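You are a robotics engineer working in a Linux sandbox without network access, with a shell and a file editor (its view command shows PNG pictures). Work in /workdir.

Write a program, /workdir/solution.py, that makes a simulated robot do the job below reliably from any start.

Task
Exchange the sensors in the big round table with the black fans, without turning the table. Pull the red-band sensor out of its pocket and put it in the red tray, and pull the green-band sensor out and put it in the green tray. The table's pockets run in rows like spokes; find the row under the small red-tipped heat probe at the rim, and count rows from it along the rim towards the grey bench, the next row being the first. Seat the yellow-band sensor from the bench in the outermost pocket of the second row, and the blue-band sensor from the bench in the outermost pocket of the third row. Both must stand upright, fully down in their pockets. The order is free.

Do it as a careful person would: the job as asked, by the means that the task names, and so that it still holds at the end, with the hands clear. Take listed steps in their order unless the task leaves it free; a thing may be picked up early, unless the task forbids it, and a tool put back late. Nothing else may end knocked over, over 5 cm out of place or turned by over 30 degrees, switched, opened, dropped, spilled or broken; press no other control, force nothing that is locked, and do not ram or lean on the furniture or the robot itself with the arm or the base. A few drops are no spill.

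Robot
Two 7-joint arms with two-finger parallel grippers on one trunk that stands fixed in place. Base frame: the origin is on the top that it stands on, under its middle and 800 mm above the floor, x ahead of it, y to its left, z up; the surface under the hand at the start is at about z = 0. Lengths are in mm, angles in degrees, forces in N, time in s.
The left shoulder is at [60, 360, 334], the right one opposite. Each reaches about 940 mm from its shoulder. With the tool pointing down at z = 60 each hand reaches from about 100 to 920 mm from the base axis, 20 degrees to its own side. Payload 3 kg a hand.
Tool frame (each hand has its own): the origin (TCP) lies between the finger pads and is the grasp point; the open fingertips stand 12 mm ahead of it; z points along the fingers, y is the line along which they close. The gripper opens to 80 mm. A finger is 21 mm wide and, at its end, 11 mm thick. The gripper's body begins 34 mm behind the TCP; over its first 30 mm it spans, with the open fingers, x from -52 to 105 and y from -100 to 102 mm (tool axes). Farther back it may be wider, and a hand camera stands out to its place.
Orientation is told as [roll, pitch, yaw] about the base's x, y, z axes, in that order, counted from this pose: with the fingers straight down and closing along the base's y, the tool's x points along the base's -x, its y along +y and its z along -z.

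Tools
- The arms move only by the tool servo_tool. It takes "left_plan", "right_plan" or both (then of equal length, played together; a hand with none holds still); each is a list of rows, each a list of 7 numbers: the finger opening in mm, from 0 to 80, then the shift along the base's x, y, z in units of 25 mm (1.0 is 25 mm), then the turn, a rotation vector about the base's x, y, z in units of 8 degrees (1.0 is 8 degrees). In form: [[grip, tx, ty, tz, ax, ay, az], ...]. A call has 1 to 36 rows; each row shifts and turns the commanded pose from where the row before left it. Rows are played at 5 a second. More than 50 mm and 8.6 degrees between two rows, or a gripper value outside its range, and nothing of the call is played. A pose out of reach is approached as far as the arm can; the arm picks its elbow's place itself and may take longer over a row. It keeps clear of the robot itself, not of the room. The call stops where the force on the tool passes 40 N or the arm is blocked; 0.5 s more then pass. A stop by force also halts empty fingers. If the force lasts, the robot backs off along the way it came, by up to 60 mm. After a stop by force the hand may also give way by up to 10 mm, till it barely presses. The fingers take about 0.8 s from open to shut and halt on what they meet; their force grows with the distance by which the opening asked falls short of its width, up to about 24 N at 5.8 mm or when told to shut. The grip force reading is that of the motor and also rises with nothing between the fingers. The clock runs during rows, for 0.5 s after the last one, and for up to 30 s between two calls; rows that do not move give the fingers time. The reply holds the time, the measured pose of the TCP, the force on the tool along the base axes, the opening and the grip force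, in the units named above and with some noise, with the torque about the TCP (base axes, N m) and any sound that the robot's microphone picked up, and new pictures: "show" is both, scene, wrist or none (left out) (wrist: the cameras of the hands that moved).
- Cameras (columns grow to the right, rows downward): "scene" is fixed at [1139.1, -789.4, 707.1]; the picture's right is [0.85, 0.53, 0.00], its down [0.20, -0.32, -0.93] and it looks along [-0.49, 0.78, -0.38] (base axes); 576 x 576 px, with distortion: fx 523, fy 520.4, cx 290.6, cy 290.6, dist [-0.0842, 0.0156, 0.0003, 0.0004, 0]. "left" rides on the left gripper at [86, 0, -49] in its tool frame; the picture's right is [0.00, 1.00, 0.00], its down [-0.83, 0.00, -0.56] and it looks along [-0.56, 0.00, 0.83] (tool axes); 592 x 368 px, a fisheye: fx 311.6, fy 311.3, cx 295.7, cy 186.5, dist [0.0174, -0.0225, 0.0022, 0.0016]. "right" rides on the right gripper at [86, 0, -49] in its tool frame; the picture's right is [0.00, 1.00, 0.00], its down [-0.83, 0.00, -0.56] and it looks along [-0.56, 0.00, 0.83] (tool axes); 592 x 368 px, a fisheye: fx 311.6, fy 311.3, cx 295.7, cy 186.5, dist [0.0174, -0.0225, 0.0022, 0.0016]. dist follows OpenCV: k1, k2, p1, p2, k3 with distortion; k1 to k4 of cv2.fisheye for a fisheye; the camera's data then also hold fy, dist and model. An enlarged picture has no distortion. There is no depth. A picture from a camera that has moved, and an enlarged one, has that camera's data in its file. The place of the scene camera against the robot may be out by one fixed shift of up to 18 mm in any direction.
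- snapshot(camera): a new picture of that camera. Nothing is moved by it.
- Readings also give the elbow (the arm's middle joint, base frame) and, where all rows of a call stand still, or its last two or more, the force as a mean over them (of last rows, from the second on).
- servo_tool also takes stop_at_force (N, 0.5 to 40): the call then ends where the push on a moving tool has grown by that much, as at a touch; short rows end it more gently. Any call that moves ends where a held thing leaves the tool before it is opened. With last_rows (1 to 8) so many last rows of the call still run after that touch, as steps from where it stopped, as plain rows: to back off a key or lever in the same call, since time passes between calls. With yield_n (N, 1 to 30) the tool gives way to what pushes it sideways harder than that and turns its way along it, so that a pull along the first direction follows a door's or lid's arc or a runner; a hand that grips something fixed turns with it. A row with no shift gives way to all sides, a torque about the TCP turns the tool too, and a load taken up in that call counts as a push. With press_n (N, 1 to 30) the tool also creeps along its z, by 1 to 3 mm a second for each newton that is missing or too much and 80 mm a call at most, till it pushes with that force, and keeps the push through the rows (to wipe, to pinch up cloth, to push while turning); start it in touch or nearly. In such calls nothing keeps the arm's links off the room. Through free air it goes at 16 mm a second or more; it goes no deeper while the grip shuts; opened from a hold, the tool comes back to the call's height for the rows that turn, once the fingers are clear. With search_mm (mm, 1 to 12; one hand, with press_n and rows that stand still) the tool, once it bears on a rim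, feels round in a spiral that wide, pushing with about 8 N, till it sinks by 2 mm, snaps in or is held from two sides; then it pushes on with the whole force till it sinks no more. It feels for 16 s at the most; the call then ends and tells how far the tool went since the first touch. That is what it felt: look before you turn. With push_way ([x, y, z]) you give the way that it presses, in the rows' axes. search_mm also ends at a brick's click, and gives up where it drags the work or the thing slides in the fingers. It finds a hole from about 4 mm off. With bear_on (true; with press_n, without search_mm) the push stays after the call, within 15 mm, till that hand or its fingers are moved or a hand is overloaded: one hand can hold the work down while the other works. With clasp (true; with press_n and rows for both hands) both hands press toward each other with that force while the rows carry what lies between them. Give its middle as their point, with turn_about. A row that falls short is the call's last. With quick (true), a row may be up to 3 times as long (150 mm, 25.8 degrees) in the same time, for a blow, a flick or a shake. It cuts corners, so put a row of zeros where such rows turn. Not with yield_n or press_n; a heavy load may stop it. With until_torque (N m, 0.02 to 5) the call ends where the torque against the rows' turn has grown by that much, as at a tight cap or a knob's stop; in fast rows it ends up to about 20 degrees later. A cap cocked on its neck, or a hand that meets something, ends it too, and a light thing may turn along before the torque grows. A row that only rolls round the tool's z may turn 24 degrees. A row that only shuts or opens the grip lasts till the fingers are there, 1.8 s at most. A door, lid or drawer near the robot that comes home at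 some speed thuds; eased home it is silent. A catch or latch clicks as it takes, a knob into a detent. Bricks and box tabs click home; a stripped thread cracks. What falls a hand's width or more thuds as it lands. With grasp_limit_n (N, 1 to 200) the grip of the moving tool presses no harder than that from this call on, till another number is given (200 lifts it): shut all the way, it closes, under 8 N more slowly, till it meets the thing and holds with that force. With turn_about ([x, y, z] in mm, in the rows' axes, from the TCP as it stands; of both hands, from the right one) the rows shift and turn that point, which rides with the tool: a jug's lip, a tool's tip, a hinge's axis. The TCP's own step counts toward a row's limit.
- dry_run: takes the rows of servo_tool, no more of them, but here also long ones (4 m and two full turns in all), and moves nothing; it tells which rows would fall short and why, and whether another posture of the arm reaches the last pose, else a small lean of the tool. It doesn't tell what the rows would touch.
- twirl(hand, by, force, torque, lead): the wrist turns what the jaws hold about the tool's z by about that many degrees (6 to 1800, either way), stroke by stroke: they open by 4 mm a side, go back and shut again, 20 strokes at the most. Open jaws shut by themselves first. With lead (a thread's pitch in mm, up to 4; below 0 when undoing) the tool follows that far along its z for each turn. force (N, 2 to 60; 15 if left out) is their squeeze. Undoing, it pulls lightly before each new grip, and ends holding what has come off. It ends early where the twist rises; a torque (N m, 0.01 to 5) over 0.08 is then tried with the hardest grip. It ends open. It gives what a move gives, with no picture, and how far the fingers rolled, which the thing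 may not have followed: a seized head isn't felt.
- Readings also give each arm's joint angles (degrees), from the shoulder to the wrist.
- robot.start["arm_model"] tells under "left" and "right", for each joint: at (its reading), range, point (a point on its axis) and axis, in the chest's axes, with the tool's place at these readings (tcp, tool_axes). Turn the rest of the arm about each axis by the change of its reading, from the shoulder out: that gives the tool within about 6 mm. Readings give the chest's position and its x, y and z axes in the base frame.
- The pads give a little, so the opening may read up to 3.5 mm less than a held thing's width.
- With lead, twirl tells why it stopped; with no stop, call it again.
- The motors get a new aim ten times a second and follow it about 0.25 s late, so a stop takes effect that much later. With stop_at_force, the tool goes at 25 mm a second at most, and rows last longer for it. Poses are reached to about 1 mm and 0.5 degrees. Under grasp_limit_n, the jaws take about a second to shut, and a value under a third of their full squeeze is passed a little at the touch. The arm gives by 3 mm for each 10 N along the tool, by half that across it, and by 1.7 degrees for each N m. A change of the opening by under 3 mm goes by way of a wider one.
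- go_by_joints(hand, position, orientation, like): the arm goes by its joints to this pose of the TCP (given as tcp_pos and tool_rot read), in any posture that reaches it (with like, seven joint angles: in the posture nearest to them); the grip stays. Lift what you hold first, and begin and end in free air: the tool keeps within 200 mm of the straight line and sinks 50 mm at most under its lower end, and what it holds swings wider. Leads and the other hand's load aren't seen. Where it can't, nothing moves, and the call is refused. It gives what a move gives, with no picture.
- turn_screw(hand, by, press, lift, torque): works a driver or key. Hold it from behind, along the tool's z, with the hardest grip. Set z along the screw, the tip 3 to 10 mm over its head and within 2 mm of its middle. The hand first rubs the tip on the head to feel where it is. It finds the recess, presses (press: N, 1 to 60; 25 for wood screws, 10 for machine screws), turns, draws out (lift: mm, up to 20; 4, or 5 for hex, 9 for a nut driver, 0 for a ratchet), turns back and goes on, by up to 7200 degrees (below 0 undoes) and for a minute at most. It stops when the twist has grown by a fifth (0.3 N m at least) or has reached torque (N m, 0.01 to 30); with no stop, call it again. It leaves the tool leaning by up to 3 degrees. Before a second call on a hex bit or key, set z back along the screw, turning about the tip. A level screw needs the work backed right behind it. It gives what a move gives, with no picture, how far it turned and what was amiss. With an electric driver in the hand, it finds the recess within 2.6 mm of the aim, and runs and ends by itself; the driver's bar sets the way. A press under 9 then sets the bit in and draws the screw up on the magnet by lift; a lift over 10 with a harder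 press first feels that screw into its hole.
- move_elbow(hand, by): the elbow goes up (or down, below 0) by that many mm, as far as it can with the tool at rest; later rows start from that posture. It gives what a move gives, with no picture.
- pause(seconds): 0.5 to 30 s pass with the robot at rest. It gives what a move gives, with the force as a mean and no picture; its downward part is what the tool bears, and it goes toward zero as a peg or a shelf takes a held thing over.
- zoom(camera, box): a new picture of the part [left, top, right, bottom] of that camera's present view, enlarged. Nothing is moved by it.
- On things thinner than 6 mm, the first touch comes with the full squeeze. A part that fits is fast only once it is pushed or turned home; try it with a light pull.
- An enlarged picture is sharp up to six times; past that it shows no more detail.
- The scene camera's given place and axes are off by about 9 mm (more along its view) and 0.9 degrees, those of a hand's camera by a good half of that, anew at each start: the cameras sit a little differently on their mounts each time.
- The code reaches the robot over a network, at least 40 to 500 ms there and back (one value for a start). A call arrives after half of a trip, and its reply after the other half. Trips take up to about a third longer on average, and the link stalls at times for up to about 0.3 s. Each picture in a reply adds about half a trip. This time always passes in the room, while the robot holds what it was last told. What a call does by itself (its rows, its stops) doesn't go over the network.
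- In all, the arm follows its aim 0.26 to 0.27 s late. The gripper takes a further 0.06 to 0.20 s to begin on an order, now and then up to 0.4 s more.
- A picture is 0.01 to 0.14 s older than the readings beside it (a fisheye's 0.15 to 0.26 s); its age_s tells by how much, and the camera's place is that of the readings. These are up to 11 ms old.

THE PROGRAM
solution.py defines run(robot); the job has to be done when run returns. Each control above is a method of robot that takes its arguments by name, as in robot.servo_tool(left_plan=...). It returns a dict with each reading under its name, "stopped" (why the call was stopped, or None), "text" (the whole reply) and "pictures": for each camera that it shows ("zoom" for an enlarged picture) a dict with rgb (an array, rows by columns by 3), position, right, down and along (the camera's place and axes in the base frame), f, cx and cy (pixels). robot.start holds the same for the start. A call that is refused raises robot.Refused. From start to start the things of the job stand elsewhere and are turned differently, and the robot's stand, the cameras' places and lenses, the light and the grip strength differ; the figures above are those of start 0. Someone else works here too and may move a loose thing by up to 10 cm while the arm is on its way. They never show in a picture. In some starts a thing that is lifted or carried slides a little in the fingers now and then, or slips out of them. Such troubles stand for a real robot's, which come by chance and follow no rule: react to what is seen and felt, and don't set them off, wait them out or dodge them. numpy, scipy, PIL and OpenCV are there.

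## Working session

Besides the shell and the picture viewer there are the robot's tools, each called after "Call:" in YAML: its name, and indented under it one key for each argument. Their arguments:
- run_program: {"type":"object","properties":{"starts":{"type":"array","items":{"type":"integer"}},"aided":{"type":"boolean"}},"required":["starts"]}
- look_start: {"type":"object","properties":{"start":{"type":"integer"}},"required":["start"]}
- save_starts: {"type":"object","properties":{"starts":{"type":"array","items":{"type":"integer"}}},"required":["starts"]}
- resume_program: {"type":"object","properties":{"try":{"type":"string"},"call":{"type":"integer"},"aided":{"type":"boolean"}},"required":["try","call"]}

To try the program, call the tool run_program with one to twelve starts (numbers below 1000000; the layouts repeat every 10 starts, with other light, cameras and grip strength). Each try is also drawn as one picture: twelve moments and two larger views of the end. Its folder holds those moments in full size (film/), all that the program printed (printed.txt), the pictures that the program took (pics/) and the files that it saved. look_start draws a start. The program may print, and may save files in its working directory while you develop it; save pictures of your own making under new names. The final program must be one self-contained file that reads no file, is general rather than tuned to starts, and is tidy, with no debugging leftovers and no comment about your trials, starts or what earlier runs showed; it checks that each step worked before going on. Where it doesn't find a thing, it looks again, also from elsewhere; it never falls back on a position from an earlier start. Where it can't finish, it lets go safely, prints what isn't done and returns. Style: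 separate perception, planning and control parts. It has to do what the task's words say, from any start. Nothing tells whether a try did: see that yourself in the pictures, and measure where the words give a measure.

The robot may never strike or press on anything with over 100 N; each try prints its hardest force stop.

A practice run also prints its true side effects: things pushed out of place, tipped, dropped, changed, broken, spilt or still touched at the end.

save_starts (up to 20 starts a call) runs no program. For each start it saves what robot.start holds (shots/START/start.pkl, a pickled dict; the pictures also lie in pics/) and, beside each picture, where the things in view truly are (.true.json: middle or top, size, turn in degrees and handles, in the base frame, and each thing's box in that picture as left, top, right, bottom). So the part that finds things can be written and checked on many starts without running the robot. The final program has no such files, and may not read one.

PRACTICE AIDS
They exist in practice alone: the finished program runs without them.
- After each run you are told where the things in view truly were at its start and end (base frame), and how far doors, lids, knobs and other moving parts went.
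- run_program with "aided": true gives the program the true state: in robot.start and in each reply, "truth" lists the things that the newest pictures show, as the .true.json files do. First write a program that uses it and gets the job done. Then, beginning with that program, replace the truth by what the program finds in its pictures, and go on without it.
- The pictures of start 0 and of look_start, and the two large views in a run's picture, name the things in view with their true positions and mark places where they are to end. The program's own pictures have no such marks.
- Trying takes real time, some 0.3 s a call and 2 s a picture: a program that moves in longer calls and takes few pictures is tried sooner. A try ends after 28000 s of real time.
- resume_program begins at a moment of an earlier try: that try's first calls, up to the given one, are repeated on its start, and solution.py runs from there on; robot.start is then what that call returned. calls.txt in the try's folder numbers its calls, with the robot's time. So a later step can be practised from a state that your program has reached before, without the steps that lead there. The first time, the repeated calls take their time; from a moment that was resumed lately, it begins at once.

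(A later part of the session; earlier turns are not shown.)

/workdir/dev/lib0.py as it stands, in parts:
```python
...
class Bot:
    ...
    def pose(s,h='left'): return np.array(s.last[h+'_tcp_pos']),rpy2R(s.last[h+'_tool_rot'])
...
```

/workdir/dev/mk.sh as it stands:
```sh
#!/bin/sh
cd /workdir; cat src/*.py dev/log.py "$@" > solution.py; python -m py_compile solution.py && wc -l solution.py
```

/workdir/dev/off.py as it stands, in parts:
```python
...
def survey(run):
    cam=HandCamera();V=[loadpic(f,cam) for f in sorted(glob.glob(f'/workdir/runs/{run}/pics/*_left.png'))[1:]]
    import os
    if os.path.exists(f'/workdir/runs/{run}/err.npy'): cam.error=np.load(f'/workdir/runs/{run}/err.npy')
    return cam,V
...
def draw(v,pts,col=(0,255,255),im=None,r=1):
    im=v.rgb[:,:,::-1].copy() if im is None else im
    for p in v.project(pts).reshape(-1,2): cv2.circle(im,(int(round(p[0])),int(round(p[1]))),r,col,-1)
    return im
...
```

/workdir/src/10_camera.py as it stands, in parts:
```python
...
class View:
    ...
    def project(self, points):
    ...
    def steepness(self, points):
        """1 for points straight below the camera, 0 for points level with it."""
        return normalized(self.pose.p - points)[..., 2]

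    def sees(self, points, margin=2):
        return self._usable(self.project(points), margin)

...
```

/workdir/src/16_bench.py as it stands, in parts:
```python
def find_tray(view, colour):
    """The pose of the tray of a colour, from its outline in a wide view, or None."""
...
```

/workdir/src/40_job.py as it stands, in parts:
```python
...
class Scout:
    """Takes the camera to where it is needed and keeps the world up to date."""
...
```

```bash
cd /workdir; cat runs/014_start61/log.txt | cut -c1-220; cat runs/014_start61/printed.txt; ls runs/014_start61 shots/1 shots/1/pics
```

```text
#122 survey cam [ 1.8 -1.   9.  -0.1 -0.7 -0.1] table [1294.5  678.1  120. ] -121.8 blue:[604.8 230.9   0.4] y17.6 t0.0 green:[819.5 522.  124.3] y109.8 t0.0 red:[961.3 304.7 124.4] y139.0 t0.0 yellow:[582.9 355.9   0.4]
  #127 confirm red True [961.7 304.8 124.6] y138.8 t0.0
  #130 confirm red True [961.6 304.9 124.6] y139.0 t0.0
#132 t297 close red True w25.7 h31 l50 load [-18.8  -0.   19.7] q[   7.   73.   -2.   41.  -51.   35. -106.]
  #137 tray red [389.7 123.8   0. ] y99.9 t0.0
  #139 t314 STOP stopped in row 15 (left hand): the force on the tool changed by as much as  at [393.8 121.8  30.9] short [-1.5  0.2  0.1] F [-0.2  0.4  0.7] w25.2
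#140 t315 release [376.  128.3  11.2] y81.4 t50.2
  #144 tray red [389.7 123.8   0. ] y100.0 t0.0
#145 in place red True
  #150 confirm green True [819.8 522.2 124.3] y109.6 t0.0
  #153 confirm green True [819.9 522.1 124.6] y109.9 t0.0
#155 t339 close green True w26.9 h20 l45 load [-17.3  -0.   21.3] q[-18.  45.  -1.  90. -80.   1. -98.]
#168 t358 release [495.6 288.1 311.3] y-150.0 t29.8
 ! 168 _check the sensor slipped out of the fingers
 ! 168 travel the sensor slipped out of the fingers
 ! 168 find_tray the sensor slipped out of the fingers
  #169 t359 STOP stopped in row 1 (left hand): the held thing left the tool; the commanded p at [490.2 297.7 336.3] short [ 3.7 -6.9 59.6] F [-0.7 -0.2  0.2] w0.0
  #169 back_off to [490.2 297.7 336.3]
 ! 209 find_tray its tray was not found
 ! 209 _in_place its tray was not found
  #210 back_off to [545.1 114.2 357.8]
  #216 confirm yellow True [582.7 355.8   0.2] y147.8 t0.0
  #219 confirm yellow True [582.8 356.1   0.5] y147.9 t0.0
#221 t438 close yellow True w26.6 h-122 l40 load [-15.7  -0.   22.8] q[ -8.  40.  -0. 108.  33.  64.  26.]
  #225 load True [-15.    0.7  23.2] [-0.1  0.1  0.1] w26.6 at [598.3 382.8  64. ] y147.8 t0.2
  #230 pocket [901.4 368.  125.7] y-51.6 t0.0
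  #231 load True [-13.2  -0.8  24.4] [-0.   0.3  0. ] w26.6 at [877.1 351.3 187.7] y-51.6 t0.2
  #234 load True [-14.3  -0.7  23.8] [ 0. -1. -0.] w26.6 at [901.2 368.1 144.8] y-51.6 t1.1
  #236 t462 STOP stopped in row 8 (left hand): the force on the tool changed by as much as w at [899.  364.  151.9] short [-0.9  0.4 -1.4] F [ 0.1 -0.4  0.3] w26.6
  #237 load False [-14.3  -0.7  23.8] [ 0. -1. -0.] w26.6 at [902.3 367.6 124.6] y-51.6 t0.1
#237 t463 release [902.3 367.6 124.6] y-51.6 t0.1
  #242 confirm yellow True [902.9 368.  124.3] y-51.5 t0.0
  #243 pocket [901.3 368.1 125.4] y-51.5 t0.0
#243 in place yellow True
  #249 confirm blue True [605.3 231.4   0.3] y17.7 t0.0
  #252 confirm blue True [605.3 231.4   0.7] y17.7 t0.0
#254 t486 close blue True w26.6 h108 l40 load [-15.7  -0.   22.8] q[ 23.  44.  -1. 100. -32.  67. -29.]
  #258 load True [-13.2   1.5  16.1] [ 0.9 -9.6 -1.2] w26.6 at [618.6 199.4  70.3] y19.0 t9.6
  #261 tray red [388.7 123.4   0. ] y100.2 t0.0
  #263 t503 STOP stopped in row 8 (left hand): the force on the tool changed by as much as w at [388.4 123.7  41.2] short [  1.2  -0.2 -16.7] F [-0.3  0.2  0.5] w26.6
  #268 tray red [388.7 123.4   0. ] y100.3 t0.0
  #270 t514 STOP stopped in row 8 (left hand): the force on the tool changed by as much as w at [390.  122.6  41.2] short [ -0.5   0.  -16.7] F [0.7 0.4 0.7] w26.6
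  #275 tray red [388.7 123.4   0. ] y100.2 t0.0
  #277 t526 STOP stopped in row 8 (left hand): the force on the tool changed by as much as w at [389.9 123.1  41.2] short [ -0.4  -0.4 -16.7] F [ 0.1 -0.8  1.6] w26.6
  #282 tray red [388.7 123.5   0. ] y100.2 t0.0
  #284 t537 STOP stopped in row 8 (left hand): the force on the tool changed by as much as w at [389.7 122.6  41. ] short [ -0.2   0.1 -16.5] F [ 0.5 -0.3  0.5] w26.6
 ! 286 let_go it could not be laid in the tray
 ! 286 seat it could not be laid in the tray
  #287 back_off to [388.4 121.4 159.9]
  #290 tray red [388.8 123.5   0. ] y100.2 t0.0
  #292 t552 STOP stopped in row 8 (left hand): the force on the tool changed by as much as w at [389.6 123.1  41.2] short [ -0.2  -0.3 -16.7] F [0.5 1.3 1.2] w26.6
  #297 tray red [389.  123.5   0. ] y100.2 t0.0
  #299 t564 STOP stopped in row 9 (left hand): the force on the tool changed by as much as w at [389.4 123.   41.1] short [  0.2  -0.3 -16.6] F [ 0.6 -0.3  1. ] w26.6
  #304 tray red [388.8 123.4   0. ] y100.2 t0.0
  #306 t575 STOP stopped in row 8 (left hand): the force on the tool changed by as much as w at [389.1 122.9  41.5] short [  0.6  -0.1 -17. ] F [-0.4 -0.4  0.4] w26.6
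  #311 tray red [389.  123.3   0. ] y100.2 t0.0
  #313 t587 STOP stopped in row 8 (left hand): the force on the tool changed by as much as w at [390.3 122.7  41.1] short [ -0.7  -0.1 -16.6] F [-0.3 -0.5  1.1] w26.6
 ! 315 let_go it could not be laid in the tray
 ! 315 seat it could not be laid in the tray
  #316 back_off to [388.5 120.5 158.6]
  #319 tray red [388.7 123.4   0. ] y100.2 t0.0
  #321 t602 STOP stopped in row 8 (left hand): the force on the tool changed by as much as w at [390.7 123.2  40.7] short [ -0.9  -0.7 -16.2] F [-0.2  0.1  1.3] w26.6
  #326 tray red [388.9 123.4   0. ] y100.3 t0.0
  #328 t614 STOP stopped in row 8 (left hand): the force on the tool changed by as much as w at [389.7 122.   40.5] short [ -0.2   0.6 -16. ] F [-0.8 -0.5  1.2] w26.6
  #333 tray red [388.9 123.3   0. ] y100.2 t0.0
  #335 t625 STOP stopped in row 8 (left hand): the force on the tool changed by as much as w at [390.3 122.6  40.6] short [ -0.7   0.  -16.1] F [0.4 0.3 0.4] w26.6
  #340 tray red [388.9 123.3   0. ] y100.3 t0.0
  #342 t637 STOP stopped in row 9 (left hand): the force on the tool changed by as much as w at [390.4 122.9  40.6] short [ -0.7  -0.3 -16.1] F [-0.1  0.4  0.2] w26.6
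 ! 344 let_go it could not be laid in the tray
 ! 344 seat it could not be laid in the tray
  #345 back_off to [388.1 121.7 160.1]
  #348 tray red [388.9 123.5   0. ] y100.2 t0.0
  #350 t652 STOP stopped in row 8 (left hand): the force on the tool changed by as much as w at [389.7 122.   40.3] short [ -0.1   0.6 -15.8] F [-0.2  0.2  1. ] w26.6
  #355 tray red [388.9 123.4   0. ] y100.2 t0.0
  #357 t664 STOP stopped in row 9 (left hand): the force on the tool changed by as much as w at [390.3 122.7  40.7] short [ -0.6  -0.  -16.2] F [-0.3 -0.2  0.9] w26.6
  #362 tray red [389.  123.3   0. ] y100.3 t0.0
  #364 t675 STOP stopped in row 9 (left hand): the force on the tool changed by as much as w at [389.9 122.7  40.7] short [ -0.2  -0.1 -16.2] F [ 0.3 -0.3  2.2] w26.6
  #369 tray red [389.  123.3   0. ] y100.3 t0.0
  #371 t687 STOP stopped in row 8 (left hand): the force on the tool changed by as much as w at [389.5 122.9  40.6] short [  0.3  -0.3 -16.1] F [0.3 0.3 1.3] w26.6
 ! 373 let_go it could not be laid in the tray
 ! 373 seat it could not be laid in the tray
  #374 back_off to [389.3 120.6 156.9]
  #377 tray red [389.  123.4   0. ] y100.2 t0.0
  #379 t702 STOP stopped in row 8 (left hand): the force on the tool changed by as much as w at [391.2 122.6  40.4] short [ -1.4  -0.1 -15.9] F [ 0.5 -0.4  0.1] w26.6
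  #384 tray red [388.9 123.4   0. ] y100.2 t0.0
  #386 t714 STOP stopped in row 9 (left hand): the force on the tool changed by as much as w at [391.3 122.3  40.4] short [ -1.5   0.3 -15.9] F [-0.1 -0.4  1. ] w26.6
  #391 tray red [388.9 123.3   0. ] y100.2 t0.0
  #393 t725 STOP stopped in row 8 (left hand): the force on the tool changed by as much as w at [390.  122.3  41.8] short [ -0.3   0.4 -17.3] F [-0.6 -0.6  0.6] w26.6
  #398 tray red [389.  123.2   0. ] y100.2 t0.0
  #400 t736 STOP stopped in row 7 (left hand): the force on the tool changed by as much as w at [390.1 123.   43.4] short [ -0.4  -0.5 -18.9] F [0.6 0.3 1.9] w26.6
 ! 402 let_go it could not be laid in the tray
  #403 back_off to [390.8 119.8 159. ]
  #406 tray red [388.8 123.2   0. ] y100.2 t0.0
  #408 t751 STOP stopped in row 7 (left hand): the force on the tool changed by as much as w at [389.5 122.9  43.5] short [  0.3  -0.5 -19. ] F [ 0.1 -0.8  1.5] w26.6
  #413 tray red [389.  123.2   0. ] y100.2 t0.0
  #415 t762 STOP stopped in row 7 (left hand): the force on the tool changed by as much as w at [390.  122.4  43.4] short [ -0.5   0.  -18.9] F [-0.6  0.5  1.3] w26.6
  #420 tray red [388.9 123.2   0. ] y100.2 t0.0
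  #422 t774 STOP stopped in row 7 (left hand): the force on the tool changed by as much as w at [389.6 122.2  43.5] short [  0.2   0.2 -19. ] F [-1.1  0.6  1.7] w26.6
  #427 tray red [389.1 123.2   0. ] y100.2 t0.0
  #429 t785 STOP stopped in row 7 (left hand): the force on the tool changed by as much as w at [389.4 122.6  43.3] short [  0.2  -0.2 -18.8] F [ 1.1 -0.3  1.4] w26.6
 ! 431 let_go it could not be laid in the tray
  #432 back_off to [389.9 120.9 158. ]
  #435 tray red [389.  123.2   0. ] y100.2 t0.0
  #437 t799 STOP stopped in row 7 (left hand): the force on the tool changed by as much as w at [390.2 122.9  43.1] short [ -0.4  -0.5 -18.6] F [ 0.  -0.3  1.5] w26.6
  #442 tray red [389.1 123.2   0. ] y100.2 t0.0
  #444 t810 STOP stopped in row 8 (left hand): the force on the tool changed by as much as w at [390.2 122.5  43.2] short [ -0.5  -0.  -18.7] F [0.7 0.2 0.6] w26.6
  #449 tray red [388.8 123.3   0. ] y100.2 t0.0
  #451 t822 STOP stopped in row 7 (left hand): the force on the tool changed by as much as w at [389.7 121.9  43.1] short [  0.2   0.5 -18.6] F [ 0.4 -0.7  1.4] w26.6
  #456 tray red [388.8 123.3   0. ] y100.2 t0.0
  #458 t832 STOP stopped in row 5 (left hand): the force on the tool changed by as much as w at [389.5 123.2  46.9] short [  0.1  -0.6 -22.4] F [-0.3  0.7  0.9] w26.6
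 ! 460 let_go it could not be laid in the tray
  #461 back_off to [388.9 120.7 158.1]
  #464 tray red [388.9 123.4   0. ] y100.2 t0.0
  #466 t847 STOP stopped in row 5 (left hand): the force on the tool changed by as much as w at [389.4 122.7  46.7] short [  0.2  -0.2 -22.2] F [ 1.  -0.2  1.2] w26.6
  #471 tray red [388.8 123.4   0. ] y100.2 t0.0
  #473 t857 STOP stopped in row 5 (left hand): the force on the tool changed by as much as w at [389.2 121.6  46. ] short [  0.4   1.  -21.5] F [-0.3 -0.6  0. ] w26.6
  #478 tray red [388.9 123.3   0. ] y100.2 t0.0
  #480 t869 STOP stopped in row 10 (left hand): the force on the tool changed by as much as  at [390.  121.9  36.8] short [ -0.4   0.7 -12.3] F [-0.8  0.2  0.6] w26.6
#481 t870 release [401.4 128.9  20.7] y116.3 t49.6
#484 let go
  #489 confirm yellow True [902.9 367.6 124.8] y-51.5 t0.0
  #490 pocket [901.3 368.  124.2] y-51.4 t0.0
#490 in place yellow True
  #493 tray red [389.8 123.9   0. ] y100.0 t0.0
#494 in place red True
 ! 533 find_tray its tray was not found
 ! 533 _in_place its tray was not found
  #534 back_off to [546.  115.  359.5]
    #541 lying_sensor [398.6 127.3  13.5] [421.1 129.1   5.5] y-80.9 t90.0
  #541 found blue [421.1 129.1   5.5] y-80.9 t90.0
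    #546 lying_sensor [395.  124.9   5.5] None
  #546 confirm blue False [421.1 129.1   5.5] y-80.9 t90.0
    #554 lying_sensor [399.5 127.8  16.6] [428.8 129.3   5.5] y-81.5 t90.0
  #554 found blue [428.8 129.3   5.5] y-81.5 t90.0
    #558 lying_sensor [402.7 125.4   5.5] [434.6 130.4   5.5] y-86.3 t90.0
  #558 confirm blue True [434.6 130.4   5.5] y-86.3 t90.0
    #566 lying_sensor [408.2 128.7   5.5] None
  #566 confirm blue False [434.6 130.4   5.5] y-86.3 t90.0
    #573 lying_sensor [400.1 127.8  14. ] [426.2 131.3   5.5] y-86.9 t90.0
  #573 found blue [426.2 131.3   5.5] y-86.9 t90.0
    #579 lying_sensor [399.9 129.8   5.5] [421.8 133.7  14. ] y-169.6 t90.0
  #579 confirm blue True [421.8 133.7  14. ] y-169.6 t90.0
    #585 lying_sensor [395.9 128.9  14. ] [434.8 130.1   5.5] y-86.9 t90.0
  #585 confirm blue True [434.8 130.1   5.5] y-86.9 t90.0
 ! 585 take it could not be picked up
 ! 585 seat it could not be picked up
  #586 back_off to [399.6 129.5 153.4]
    #590 lying_sensor [408.4 128.7   5.5] None
  #590 confirm blue False [434.8 130.1   5.5] y-86.9 t90.0
    #598 lying_sensor [399.4 127.8  16.1] [427.4 127.    5.5] y-85.2 t90.0
  #598 found blue [427.4 127.    5.5] y-85.2 t90.0
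    #603 lying_sensor [401.1 124.8   5.5] [434.6 131.5   5.5] y-81.8 t90.0
  #603 confirm blue True [434.6 131.5   5.5] y-81.8 t90.0
    #607 lying_sensor [408.5 127.7   5.5] [440.8 131.9   5.5] y-84.9 t90.0
  #607 confirm blue True [440.8 131.9   5.5] y-84.9 t90.0
    #612 lying_sensor [414.5 129.5   5.5] None
  #612 confirm blue False [440.8 131.9   5.5] y-84.9 t90.0
    #620 lying_sensor [399.3 127.7  16. ] [427.6 129.    5.5] y-80.9 t90.0
  #620 found blue [427.6 129.    5.5] y-80.9 t90.0
    #625 lying_sensor [401.5 124.8   5.5] [422.7 121.7  14. ] y-179.8 t90.0
  #625 confirm blue True [422.7 121.7  14. ] y-179.8 t90.0
 ! 625 take it could not be picked up
 ! 625 seat it could not be picked up
  #626 back_off to [375.8 121.6 147.5]
    #631 lying_sensor [396.3 121.6  14. ] [434.6 131.1   5.5] y-80.6 t90.0
  #631 confirm blue True [434.6 131.1   5.5] y-80.6 t90.0
    #637 lying_sensor [408.6 126.8   5.5] [440.7 132.9   5.5] y-81.6 t90.0
  #637 confirm blue True [440.7 132.9   5.5] y-81.6 t90.0
    #645 lying_sensor [414.6 129.1   5.5] None
  #645 confirm blue False [440.7 132.9   5.5] y-81.6 t90.0
    #653 lying_sensor [399.  128.2  16.4] [425.9 125.2   5.5] y-84.0 t90.0
  #653 found blue [425.9 125.2   5.5] y-84.0 t90.0
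    #658 lying_sensor [399.7 122.4   5.5] None
  #658 confirm blue False [425.9 125.2   5.5] y-84.0 t90.0
    #665 lying_sensor [400.7 126.9  12.3] [427.2 131.4   5.5] y-88.1 t90.0
  #665 found blue [427.2 131.4   5.5] y-88.1 t90.0
    #669 lying_sensor [400.9 130.5   5.5] [422.1 133.7  14. ] y-170.9 t90.0
  #669 confirm blue True [422.1 133.7  14. ] y-170.9 t90.0
 ! 669 take it could not be picked up
 ! 669 seat it could not be picked up
  #670 back_off to [374.3 130.9 147. ]
    #676 lying_sensor [396.  129.5  14. ] [434.3 131.6   5.5] y-80.6 t90.0
  #676 confirm blue True [434.3 131.6   5.5] y-80.6 t90.0
    #682 lying_sensor [408.3 127.3   5.5] [440.7 133.8   5.5] y-81.6 t90.0
  #682 confirm blue True [440.7 133.8   5.5] y-81.6 t90.0
    #687 lying_sensor [414.6 129.9   5.5] None
  #687 confirm blue False [440.7 133.8   5.5] y-81.6 t90.0
    #695 lying_sensor [399.2 127.7  17.4] [427.4 129.    5.5] y-80.9 t90.0
  #695 found blue [427.4 129.    5.5] y-80.9 t90.0
    #701 lying_sensor [401.3 124.9   5.5] None
  #701 confirm blue False [427.4 129.    5.5] y-80.9 t90.0
    #708 lying_sensor [400.5 127.1  11.8] [426.7 134.1   5.5] y-84.0 t90.0
  #708 found blue [426.7 134.1   5.5] y-84.0 t90.0
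    #713 lying_sensor [400.4 131.3   5.5] [434.5 129.6   5.5] y-86.1 t90.0
  #713 confirm blue True [434.5 129.6   5.5] y-86.1 t90.0
 ! 713 take it could not be picked up
 ! 713 seat it could not be picked up
  #714 back_off to [375.2 129.5 147.3]
  #719 confirm yellow True [902.9 367.9 125. ] y-51.5 t0.0
  #720 pocket [901.3 368.1 124.7] y-51.5 t0.0
#720 in place yellow True
  #723 tray red [389.6 124.1   0. ] y99.9 t0.0
#724 in place red True
  #736 tray green [155.    6.8   0. ] y86.6 t0.0
#745 in place green False
    #766 lying_sensor [602.9 -70.3  32.8] None
    #773 lying_sensor [602.7 -30.3  38.7] None
 ! 800 find_sensor the sensor was not found
 ! 800 take the sensor was not found
  #801 back_off to [792.6 341.8 359.4]
    #806 lying_sensor [408.2 127.8   5.5] None
  #806 confirm blue False [434.5 129.6   5.5] y-86.1 t90.0
    #814 lying_sensor [399.9 127.5  14.2] [426.1 130.7   5.5] y-88.1 t90.0
  #814 found blue [426.1 130.7   5.5] y-88.1 t90.0
    #819 lying_sensor [399.7 129.8   5.5] [422.3 133.6  14. ] y-170.2 t90.0
  #819 confirm blue True [422.3 133.6  14. ] y-170.2 t90.0
    #823 lying_sensor [396.3 129.1  14. ] [434.3 131.3   5.5] y-80.6 t90.0
  #823 confirm blue True [434.3 131.3   5.5] y-80.6 t90.0
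    #829 lying_sensor [408.3 127.    5.5] [440.6 132.4   5.5] y-84.8 t90.0
  #829 confirm blue True [440.6 132.4   5.5] y-84.8 t90.0
    #835 lying_sensor [414.3 130.    5.5] None
  #835 confirm blue False [440.6 132.4   5.5] y-84.8 t90.0
 ! 835 take it could not be picked up
 ! 835 seat it could not be picked up
  #836 back_off to [426.8  84.2 142.5]
    #843 lying_sensor [400.3 127.7  15.2] [426.1 131.2   5.5] y-86.9 t90.0
  #843 found blue [426.1 131.2   5.5] y-86.9 t90.0
    #849 lying_sensor [399.8 129.8   5.5] None
  #849 confirm blue False [426.1 131.2   5.5] y-86.9 t90.0
    #858 lying_sensor [400.4 126.7  12.4] [426.5 133.9   5.5] y-84.0 t90.0
  #858 found blue [426.5 133.9   5.5] y-84.0 t90.0
    #863 lying_sensor [400.2 131.2   5.5] None
  #863 confirm blue False [426.5 133.9   5.5] y-84.0 t90.0
    #871 lying_sensor [400.3 126.9  13.1] [426.9 131.3   5.5] y-87.8 t90.0
  #871 found blue [426.9 131.3   5.5] y-87.8 t90.0
    #876 lying_sensor [400.5 130.2   5.5] [421.7 133.9  14. ] y-169.2 t90.0
  #876 confirm blue True [421.7 133.9  14. ] y-169.2 t90.0
    #881 lying_sensor [395.8 129.   14. ] [434.5 129.9   5.5] y-87.1 t90.0
  #881 confirm blue True [434.5 129.9   5.5] y-87.1 t90.0
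    #886 lying_sensor [408.2 128.5   5.5] [425.4 134.8  17.5] y-71.9 t90.0
  #886 confirm blue True [425.4 134.8  17.5] y-71.9 t90.0
 ! 886 take it could not be picked up
 ! 886 seat it could not be picked up
  #887 back_off to [417.9 105.7 149.9]
  #888 back_off to [418.8  97.5 209.3]
 ! 888 travel no free way was found
 ! 888 take no free way was found
 ! 888 seat no free way was found
  #889 back_off to [419.7  89.5 269.5]
  #894 confirm yellow True [902.7 367.9 124.3] y-51.6 t0.0
  #895 pocket [900.8 367.9 125.5] y-51.5 t0.0
#895 in place yellow True
  #898 tray red [389.4 123.8   0. ] y100.0 t0.0
#899 in place red True
green-band sensor: the sensor slipped out of the fingers
green-band sensor: its tray was not found
blue-band sensor: it could not be laid in the tray
blue-band sensor: it could not be laid in the tray
blue-band sensor: it could not be laid in the tray
blue-band sensor: it could not be laid in the tray
letting go: it could not be laid in the tray
letting go: it could not be laid in the tray
letting go: it could not be laid in the tray
green-band sensor: its tray was not found
blue-band sensor: it could not be picked up
blue-band sensor: it could not be picked up
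blue-band sensor: it could not be picked up
blue-band sensor: it could not be picked up
green-band sensor: the sensor was not found
blue-band sensor: it could not be picked up
blue-band sensor: it could not be picked up
blue-band sensor: no free way was found
Done: red-band sensor in its tray.
NOT DONE: green-band sensor in its tray.
Done: yellow-band sensor seated in row 2.
NOT DONE: blue-band sensor seated in row 3.
runs/014_start61:
calls.txt
err.npy
film.png
fix.pkl
log.txt
lying_sensor_541.pkl
lying_sensor_546.pkl
lying_sensor_554.pkl
lying_sensor_558.pkl
lying_sensor_566.pkl
lying_sensor_573.pkl
lying_sensor_579.pkl
lying_sensor_585.pkl
lying_sensor_590.pkl
lying_sensor_598.pkl
lying_sensor_603.pkl
lying_sensor_607.pkl
lying_sensor_612.pkl
lying_sensor_620.pkl
lying_sensor_625.pkl
lying_sensor_631.pkl
lying_sensor_637.pkl
lying_sensor_645.pkl
lying_sensor_653.pkl
lying_sensor_658.pkl
lying_sensor_665.pkl
lying_sensor_669.pkl
lying_sensor_676.pkl
lying_sensor_682.pkl
lying_sensor_687.pkl
lying_sensor_695.pkl
lying_sensor_701.pkl
lying_sensor_708.pkl
lying_sensor_713.pkl
lying_sensor_766.pkl
lying_sensor_773.pkl
lying_sensor_806.pkl
lying_sensor_814.pkl
lying_sensor_819.pkl
lying_sensor_823.pkl
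lying_sensor_829.pkl
lying_sensor_835.pkl
lying_sensor_843.pkl
lying_sensor_849.pkl
lying_sensor_858.pkl
lying_sensor_863.pkl
lying_sensor_871.pkl
lying_sensor_876.pkl
lying_sensor_881.pkl
lying_sensor_886.pkl
printed.txt
solution.py

shots/1:
pics
start.pkl

shots/1/pics:
000_left.json
000_left.png
000_left.true.json
000_right.json
000_right.png
000_right.true.json
000_scene.json
000_scene.png
000_scene.true.json
```

Call:
look_start:
  start: 61

```text
t: 0.0
left_tcp_pos: [412.4, 378.7, 377.9]
left_tool_rot: [0.0, 0.0, 0.0]
left_force: [0.3, -0.3, -0.5]
left_moment: [0.0, 0.03, 0.0]
left_gripper_width: 80.2
left_grip_force: 0.0
left_joint angles: [-1.2, -37.1, -1.6, 146.7, -1.0, 70.4, -2.1]
left_elbow: [-66.0, 360.7, 637.0]
right_tcp_pos: [597.7, -22.1, 445.9]
right_tool_rot: [0.0, 0.0, 0.0]
right_force: [0.4, -0.9, 0.5]
right_moment: [-0.03, 0.0, 0.01]
right_gripper_width: 79.9
right_grip_force: 0.2
right_joint angles: [28.5, 13.9, 4.3, 83.7, -1.0, 82.5, 32.8]
right_elbow: [193.8, -279.4, 621.4]
chest position: [-0.2, 0.1, 334.0]
chest axes: [[1.0, -0.0002, 0.0], [0.0002, 1.0, 0.0], [0.0, 0.0, 1.0]]
pictures: runs/015_start61/pics/000_scene.png, runs/015_start61/pics/000_right.png, runs/015_start61/pics/000_left.png
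```

View /workdir/runs/015_start61/pics/000_scene.png

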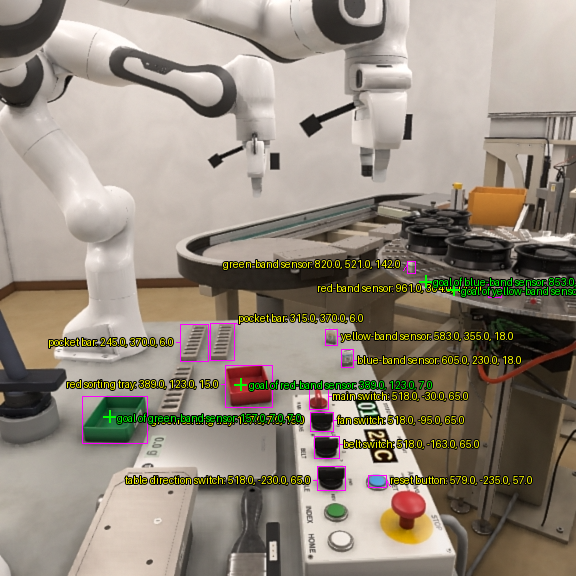

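View /workdir/runs/014_start61/film.png

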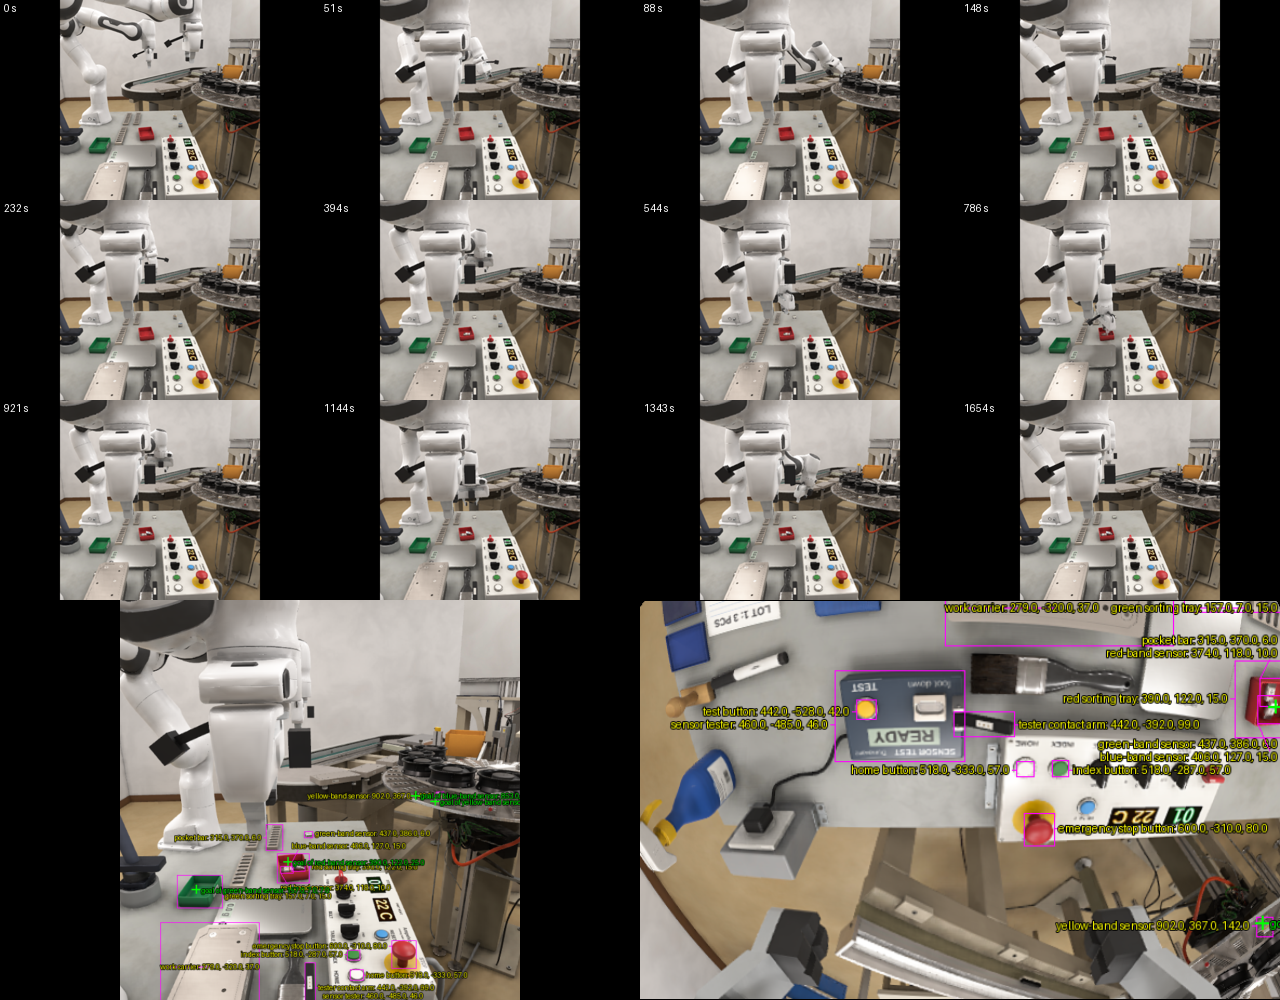

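```bash
cd /workdir; cat > dev/stop.py <<'E'

class _Stop(BaseException): pass
_cl0=Scout.check_load
def _cl1(s):
    r=_cl0(s)
    if s.pilot.held=='blue': raise _Stop()
    return r
Scout.check_load=_cl1
_run2=run
def run(robot):
    try: _run2(robot)
    except _Stop: print('stopped')
E
sh dev/mk.sh dev/stop.py; cat src/14_table.py src/20_arm.py | head -220
```

```text
1870 solution.py


def edge_field(views, grid, z, blur, faint):
    """Edges on a level, as complex numbers with twice the angle of their normal, averaged over views."""
    points = grid.at(z)
    total, count = np.zeros(points.shape[:2], complex), np.zeros(points.shape[:2])
    for view in views:
        grey, seen = view.sample(view.grey, points)
        seen &= view.steepness(points) > 0.55
        along_y, along_x = np.gradient(cv2.GaussianBlur(np.log(grey + 10), (0, 0), blur / grid.step), grid.step)
        slope = along_x + 1j * along_y
        seen = ndimage.minimum_filter(seen, 5)
        total += seen * slope ** 2 / (ndimage.maximum_filter(np.abs(slope), 5) ** 2 + faint ** 2)
        count += seen
    return total / np.maximum(count, 1)


class Outline:
    """Points and normals of a flat figure, in complex numbers."""

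    def __init__(self, pieces):
        self.points = np.concatenate([np.broadcast_arrays(*piece)[0] for piece in pieces])
        self.normals = np.concatenate([np.broadcast_arrays(*piece)[1] for piece in pieces])

    def match(self, field, grid, xy, yaw, scale=1.0):
        """How well the edges fit the figure, for arrays of places, yaws and scales."""
        rotor = np.exp(1j * np.radians(yaw))[..., None]
        points = (xy[..., 0] + 1j * xy[..., 1])[..., None] + rotor * np.asarray(scale)[..., None] * self.points
        cells = grid.cells(np.stack([points.real.ravel(), points.imag.ravel()], -1))
        edges = ndimage.map_coordinates(field, cells, order=1).reshape(points.shape)
        return (edges * np.conj(rotor * self.normals) ** 2).real.mean(-1)


def bar_outline(pockets, inset=0.0):
    """The outer end of a row's bar, with the origin in its outermost pocket and x pointing outward."""
    wide, narrow = POCKET_HALF[0] - inset, POCKET_HALF[1] - inset
    end = BAR_END - OUTER_POCKET
    arc = np.exp(1j * np.radians(np.arange(10, 180, 10)))
    circle = np.r_[arc, -arc]
    pieces = [(end + 1j * np.linspace(-15, 15, 16), 1), (SCREW_PLACE - OUTER_POCKET + SCREW_RADIUS * circle, circle)]
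    for side in (1, -1):
        pieces.append((np.linspace(-20, end - 3, 18) + 1j * side * BAR_HALF_WIDTH, 1j))
        for middle in -POCKET_PITCH * np.arange(pockets):
            pieces.append((middle + side * narrow + 1j * np.linspace(-1, 1, 12) * (wide - narrow), 1))
            pieces.append((middle + side * (1j * (wide - narrow) + narrow * arc), arc))
    return Outline(pieces)


@dataclass
class Table:
    centre: np.ndarray
    probe_row: float   # bearing of the row under the probe

    def at(self, row, radius, height):
        return self.centre + radius * unit(row) + height * UP

    def pocket(self, row):
        """The pose of a sensor that is seated in a row's outermost pocket."""
        return Pose.upright(self.at(row, OUTER_POCKET, BAR_HEIGHT - POCKET_DEPTH), row + 90)

    def row_towards(self, point, count):
        """The row so many rows from the probe, along the rim towards a point."""
        return self.probe_row + count * ROW_PITCH * np.sign(wrap(bearing(point - self.centre) - self.probe_row))


def find_table(views):
    """The round table and its probe, or None."""
    eyes = np.array([view.pose.p for view in views])
    grid = Grid(eyes.min(0) - 300, eyes.max(0) + 300, 2.0)
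    ring = Grid.around(np.zeros(2), TABLE_RADIUS + 4.5, 2.0).xy @ [1, 1j]
    ring = np.exp(-((np.abs(ring) - TABLE_RADIUS) / 2) ** 2 - 2j * np.angle(ring))
    votes = signal.fftconvolve(edge_field(views, grid, TABLE_Z, 1.5, 0.03), ring).real
    centre = grid.low + grid.step * (np.array(np.unravel_index(votes.argmax(), votes.shape))[::-1] - len(ring) // 2)

    grid = Grid(eyes.min(0) - 300, eyes.max(0) + 300, 1.0)
    field, outline = edge_field(views, grid, TABLE_Z + BAR_HEIGHT, 0.8, 0.03), bar_outline(2, 0.6)
    nearest = bearing(eyes.mean(0)[:2] - centre)
    pivot = centre + OUTER_POCKET * unit(nearest)[:2]

    def rows_of(trials):
        """Trials: shift of the nearest part of the table, turn about that part, and offset of the rows."""
        middle = pivot + trials[:, :2] - OUTER_POCKET * unit(nearest + trials[:, 2])[:, :2]
        return middle, (nearest + trials[:, 2] + trials[:, 3])[:, None] + ROW_PITCH * np.arange(-3, 4)

    def score(trials):
        middle, rows = rows_of(trials)
        return outline.match(field, grid, middle[:, None] + OUTER_POCKET * unit(rows)[..., :2], rows).mean(1)

    offsets = np.arange(-ROW_PITCH / 2, ROW_PITCH / 2, 0.1)
    offset = offsets[score(np.outer(offsets, [0, 0, 0, 1])).argmax()]
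    best, fit = climb(lambda trials: score(np.c_[trials, np.full(len(trials), offset)]), [0, 0, 0], [1.5, 1.5, 0.5], 5)
    middle, rows = rows_of(np.r_[best, offset][None])
    table = Table(np.r_[middle[0], TABLE_Z], rows[0, 0])
    rows = table.probe_row + np.arange(0, 360, ROW_PITCH)
    redness = np.array([probe_redness(views, table, row) for row in rows])
    table.probe_row = wrap(rows[redness.argmax()])
    return table if fit > 0.1 and redness.max() > max(0.2, 2 * np.sort(redness)[-2]) else None


def probe_redness(views, table, row):
    """How red the place of a probe's tip over a row looks in most of the views that show it."""
    tip = table.at(row, PROBE_RADIUS, PROBE_HEIGHT)
    around = Grid.around(tip, 8, 1.0).at(tip[2])
    reds = [np.percentile(tint(view.sample(view.rgb, around)[0], "red"), 90)
            for view in views if view.sees(tip, 6) and view.steepness(tip) > 0.4]
    return float(np.median(reds)) if len(reds) > 1 else 0.0


def find_pocket(view, expected):
    """The seat in a pocket near the expected one in an enlarged view, or None."""
    grid = Grid.around(expected.p, 42, 0.15)
    top = expected.p + POCKET_DEPTH * UP
    field, outline = edge_field([view], grid, top[2], 0.2, 0.08), bar_outline(2)

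    def score(trials):
        return outline.match(field, grid, top[:2] + trials[:, :2], expected.yaw - 90 + trials[:, 2], trials[:, 3])

    shifts = np.arange(-5, 5.1, 0.33)
    trials = np.array(list(itertools.product(shifts, shifts, (-1, 0, 1), np.arange(0.97, 1.04, 0.02))))
    best, fit = climb(score, trials[score(trials).argmax()], [0.15, 0.15, 0.4, 0.006], 3)
    top = view.pose.p + (top + [*best[:2], 0] - view.pose.p) / best[3]
    return Pose.upright(top - POCKET_DEPTH * UP, expected.yaw + best[2]) if fit > 0.35 else None

# =============================================================== planning

class Arm:
    """Kinematics of one arm."""

    LEVER = 200.0  # mm that weigh as much as a radian
    WRIST_BEHIND, WRIST_ASIDE, REACH, LINK_RADIUS = 207.0, 88.0, 717.0, 55.0

    def __init__(self, start, side):
        model = start["arm_model"][side]
        chest = Pose(np.array(start["chest position"]), np.array(start["chest axes"]).T)
        self.at, self.limits = np.array(model["at"]), np.array(model["range"])
        self.points = chest.place(model["point"])
        self.axes = normalized(np.array(model["axis"]) @ chest.R.T)
        self.tool = chest @ Pose(np.array(model["tcp"]), Rotation.from_matrix(np.array(model["tool_axes"]).T).as_matrix())
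        self.shoulder = self.points[0]

    def chain(self, joints):
        """The tool's pose, and a point and the axis of each joint."""
        turns = Rotation.from_rotvec(self.axes * (joints - self.at)[:, None], degrees=True).as_matrix()
        R, p, points, axes = np.eye(3), np.zeros(3), [], []
        for point, axis, own in zip(self.points, self.axes, turns):
            points.append(R @ point + p)
            axes.append(R @ axis)
            p, R = p + R @ (point - own @ point), R @ own
        return Pose(p, R) @ self.tool, np.array(points), np.array(axes)

    def pose(self, joints):
        return self.chain(joints)[0]

    def slack(self, joints):
        """Degrees to the nearest joint limit."""
        return min((joints - self.limits[:, 0]).min(), (self.limits[:, 1] - joints).min())

    def solve(self, goal, joints, elbow=None, rounds=40):
        """Joints near the given ones that reach a pose, or None; elbow fixes the third joint."""
        joints = np.array(joints, float)
        for _ in range(rounds):
            pose, points, axes = self.chain(joints)
            shift, twist = pose.gap_to(goal)
            miss = np.r_[shift, self.LEVER * np.radians(twist)]
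            jacobian = np.vstack([np.cross(axes, pose.p - points).T, self.LEVER * axes.T])
            if elbow is not None:
                miss = np.r_[miss, self.LEVER * np.radians(elbow - joints[2])]
                jacobian = np.vstack([jacobian, self.LEVER * np.eye(7)[2]])
            if np.linalg.norm(miss) < 0.2:
                return joints
            step = np.degrees(jacobian.T @ np.linalg.solve(jacobian @ jacobian.T + 16 * np.eye(len(miss)), miss))
            joints += step * min(1, 25 / np.abs(step).max())
        return None

    def within_reach(self, goal):
        """A quick test of the wrist's distance from the shoulder."""
        wrist = goal.inverse().place(self.shoulder) + [0, 0, self.WRIST_BEHIND]
        return np.hypot(wrist[2], np.hypot(*wrist[:2]) - self.WRIST_ASIDE) < self.REACH

    def postures(self, goal):
        """Postures for a pose that are well inside the joints' ranges, those with the elbow on top first."""
        if not self.within_reach(goal):
            return
        middle = self.limits.mean(1)
        for elbow, wrist in itertools.product((0, -30, 30, -60, 60), (0, -70, 70)):
            seed = np.array([bearing(goal.p - self.shoulder) * self.axes[0, 2], 30, elbow, 110, wrist, 55, 0], float)
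            seed[6] = bearing(self.pose(seed).R.T @ goal.R[:, 0]) * np.sign(self.axes[6] @ self.tool.R[:, 2])
            joints = self.solve(goal, seed, elbow, rounds=25)
            if joints is not None:
                joints = middle + wrap(joints - middle)
                if self.slack(joints) > 8 and joints[3] > 33:
                    yield joints

    def links(self, joints):
        """Points along the forearm and the wrist."""
        points = self.chain(joints)[1]
        return np.vstack([np.linspace(points[3], points[4], 9), np.linspace(points[4], points[6], 4)[1:-1]])

    def follow(self, joints, goal):
        """The joints at the end of a straight move to a pose, or None if the arm can't make it."""
        start = self.pose(joints)
        shift, twist = start.gap_to(goal)
        count = int(max(np.linalg.norm(shift) / 12, np.linalg.norm(twist) / 6)) + 1
        for t in np.arange(1, count + 1) / count:
            joints = self.solve(Pose(start.p + t * shift, turn(t * twist) @ start.R), joints, rounds=15)
            if joints is None or self.slack(joints) < 3 or joints[3] < 30:
                return None
        return joints
```

Call:
run_program:
  starts: [61]

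```text
start 61: the program ran to its end; ended at 583 s after 325 calls; force stops 0; side effects: blue sensor is still touched; picture: runs/016_start61/film.png
truly, at the start (base frame, mm): red-band sensor middle [961.0, 304.0, 142.0], turned -41.0 degrees; red sorting tray middle [389.0, 123.0, 15.0], turned 100.0 degrees; green-band sensor middle [820.0, 521.0, 142.0], turned -70.0 degrees; green sorting tray middle [157.0, 7.0, 15.0], turned 87.0 degrees; yellow-band sensor middle [583.0, 355.0, 18.0], turned -32.0 degrees; fifth outer pocket top [901.0, 367.0, 124.0], turned -142.0 degrees; blue-band sensor middle [605.0, 230.0, 18.0], turned 18.0 degrees; fourth outer pocket top [853.0, 440.0, 124.0], turned -152.0 degrees; pocket bar middle [315.0, 370.0, 6.0], turned -90.0 degrees; main switch middle [518.0, -30.0, 65.0], turned to 90.0 degrees (shut 0.0, open 90.0); fan switch middle [518.0, -95.0, 65.0], turned to 0.0 degrees (shut 0.0, open 120.0); pocket bar middle [245.0, 370.0, 6.0], turned -90.0 degrees; belt switch middle [518.0, -163.0, 65.0], turned to 0.0 degrees (shut -50.0, open 50.0); table direction switch middle [518.0, -230.0, 65.0], turned to 0.0 degrees (shut 0.0, open 90.0); reset button middle [579.0, -235.0, 57.0], slid to -0.0 (shut 0.0, open 4.0)
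truly, at the end (base frame, mm): red-band sensor middle [385.0, 125.0, 18.0], turned 165.0 degrees; red sorting tray middle [388.0, 123.0, 15.0], turned 100.0 degrees; green-band sensor middle [378.0, 146.0, 18.0], turned 29.0 degrees; green sorting tray middle [157.0, 7.0, 15.0], turned 87.0 degrees; yellow-band sensor middle [583.0, 355.0, 18.0], turned -32.0 degrees; fifth outer pocket top [901.0, 367.0, 124.0], turned -142.0 degrees; blue-band sensor middle [615.0, 198.0, 82.0], turned 18.0 degrees; fourth outer pocket top [853.0, 440.0, 124.0], turned -152.0 degrees; main switch middle [518.0, -30.0, 65.0], turned to 90.0 degrees (shut 0.0, open 90.0); tester contact arm middle [442.0, -392.0, 99.0], turned to 150.0 degrees (shut 0.0, open 150.0); fan switch middle [518.0, -95.0, 65.0], turned to 0.0 degrees (shut 0.0, open 120.0); pocket bar middle [315.0, 370.0, 6.0], turned -90.0 degrees; home button middle [518.0, -333.0, 57.0], slid to -0.0 (shut 0.0, open 4.0); test button middle [442.0, -528.0, 42.0], slid to -0.0 (shut 0.0, open 4.0); work carrier middle [279.0, -320.0, 37.0], turned -90.0 degrees; sensor tester middle [460.0, -485.0, 46.0], turned -90.0 degrees
truly, parts that move: main switch turns from 0 (shut) to 90 (open) degrees: 90 at the start, 90 to 90 on the way, 90 at the end; fan switch turns from 0 (shut) to 120 (open) degrees: 0 at the start, 0 to 0 on the way, 0 at the end; belt switch turns from -50 (shut) to 50 (open) degrees: 0 at the start, 0 to 0 on the way, 0 at the end; table direction switch turns from 0 (shut) to 90 (open) degrees: 0 at the start, 0 to 0 on the way, 0 at the end; reset button slides from 0 (shut) to 4 (open) mm: -0 at the start, -0 to -0 on the way, -0 at the end; tester contact arm turns from 0 (shut) to 150 (open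) degrees: 150 at the start, 150 to 150 on the way, 150 at the end; home button slides from 0 (shut) to 4 (open) mm: -0 at the start, -0 to -0 on the way, -0 at the end; test button slides from 0 (shut) to 4 (open) mm: -0 at the start, -0 to -0 on the way, -0 at the end
green-band sensor: its tray was not found
letting go: it could not be laid in the tray
letting go: it could not be laid in the tray
letting go: it could not be laid in the tray
stopped
```

```bash
cd /workdir; ls runs/016_start61/pics/*_left.png | wc -l; grep -n "survey\|close\|load" runs/016_start61/log.txt | cut -c1-200; cat dev/sheet.py; cat > dev/t40.py <<'E'
exec(open('/workdir/dev/off.py').read())
cam,V=survey(sys.argv[1])
T=np.array([157.,7,15])
ims=[]
for v in V:
    if v.sees(T,0):
        r=find_tray(v,'green')
        print(v.name,v.pose.p,v.project(T),v.steepness(T).round(2),r and r.p)
        im=draw(v,T[None]); cv2.putText(im,v.name,(5,20),0,0.6,(0,255,255),2); ims.append(im)
ims=ims[:9]
while len(ims)%3: ims.append(ims[0]*0)
cv2.imwrite('/workdir/dev/a.png',np.vstack([np.hstack(ims[i:i+3]) for i in range(0,len(ims),3)]))
E
OMP_NUM_THREADS=1 python dev/t40.py 016_start61
```

```text
67
1:#122 survey cam [ 1.9 -0.1  9.8  0.1 -0.7 -0.1] table [1298.1  669.   120. ] -122.9 blue:[604.8 230.8  -0.3] y17.6 t0.0 green:[819.6 521.9 123.7] y109.9 t0.0 red:[961.4 304.7 123.6] y138.7 t0.0 yell
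4:#132 t267 close red True w25.8 h29 l50 load [-18.8  -0.   19.7] q[   6.   72.   -2.   43.  -52.   32. -108.]
12:#155 t308 close green True w26.9 h20 l45 load [-17.3  -0.   21.3] q[-17.  45.  -2.  90. -80.   0. -98.]
54:#321 t579 close blue True w26.8 h108 l40 load [-15.7  -0.   22.8] q[ 22.  45.  -0. 100. -32.  67. -29.]
55:  #325 load True [-16.    0.2  22.5] [-0.1 -0.9  0.1] w26.8 at [615.5 198.5  63.9] y17.4 t0.7
import sys,cv2,numpy as np
def sheet(files,out,cols,scale=1):
    ims=[cv2.imread(f) if isinstance(f,str) else f for f in files]
    ims=[cv2.resize(i,None,fx=scale,fy=scale,interpolation=cv2.INTER_AREA if scale<1 else cv2.INTER_CUBIC) for i in ims]
    h=max(i.shape[0] for i in ims);w=max(i.shape[1] for i in ims)
    rows=(len(ims)+cols-1)//cols
    S=np.zeros((rows*h,cols*w,3),np.uint8)
    for k,i in enumerate(ims):
        r,c=divmod(k,cols);S[r*h:r*h+i.shape[0],c*w:c*w+i.shape[1]]=i
    cv2.imwrite(out,S)
if __name__=='__main__':
    sheet(sys.argv[4:],sys.argv[1],int(sys.argv[2]),float(sys.argv[3]))
023_left [463.02 197.2  389.92] [127.67 252.49] 0.72 None
028_left [376.9  187.61 398.  ] [297.41 319.54] 0.8 None
032_left [489.97 474.96 386.89] [521.66 290.55] 0.54 None
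036_left [591.98 380.5  371.42] [566.2  306.16] 0.53 None
091_left [327.38 278.31 398.4 ] [363.44 327.61] 0.77 None
095_left [440.69 565.63 386.98] [558.62 268.6 ] 0.51 None
126_left [493.59 107.01 390.41] [ 94.09 202.66] 0.73 None
129_left [406.97  97.43 398.6 ] [237.45 298.38] 0.82 None
201_left [458.28 358.62 396.62] [ 44.93 197.66] 0.64 None
217_left [464.04 196.44 390.29] [129.62 252.21] 0.72 None
221_left [376.71 188.28 398.21] [296.49 318.96] 0.8 None
224_left [490.57 475.8  387.  ] [520.03 290.46] 0.54 None
227_left [591.72 380.3  371.21] [566.83 306.63] 0.53 None
```

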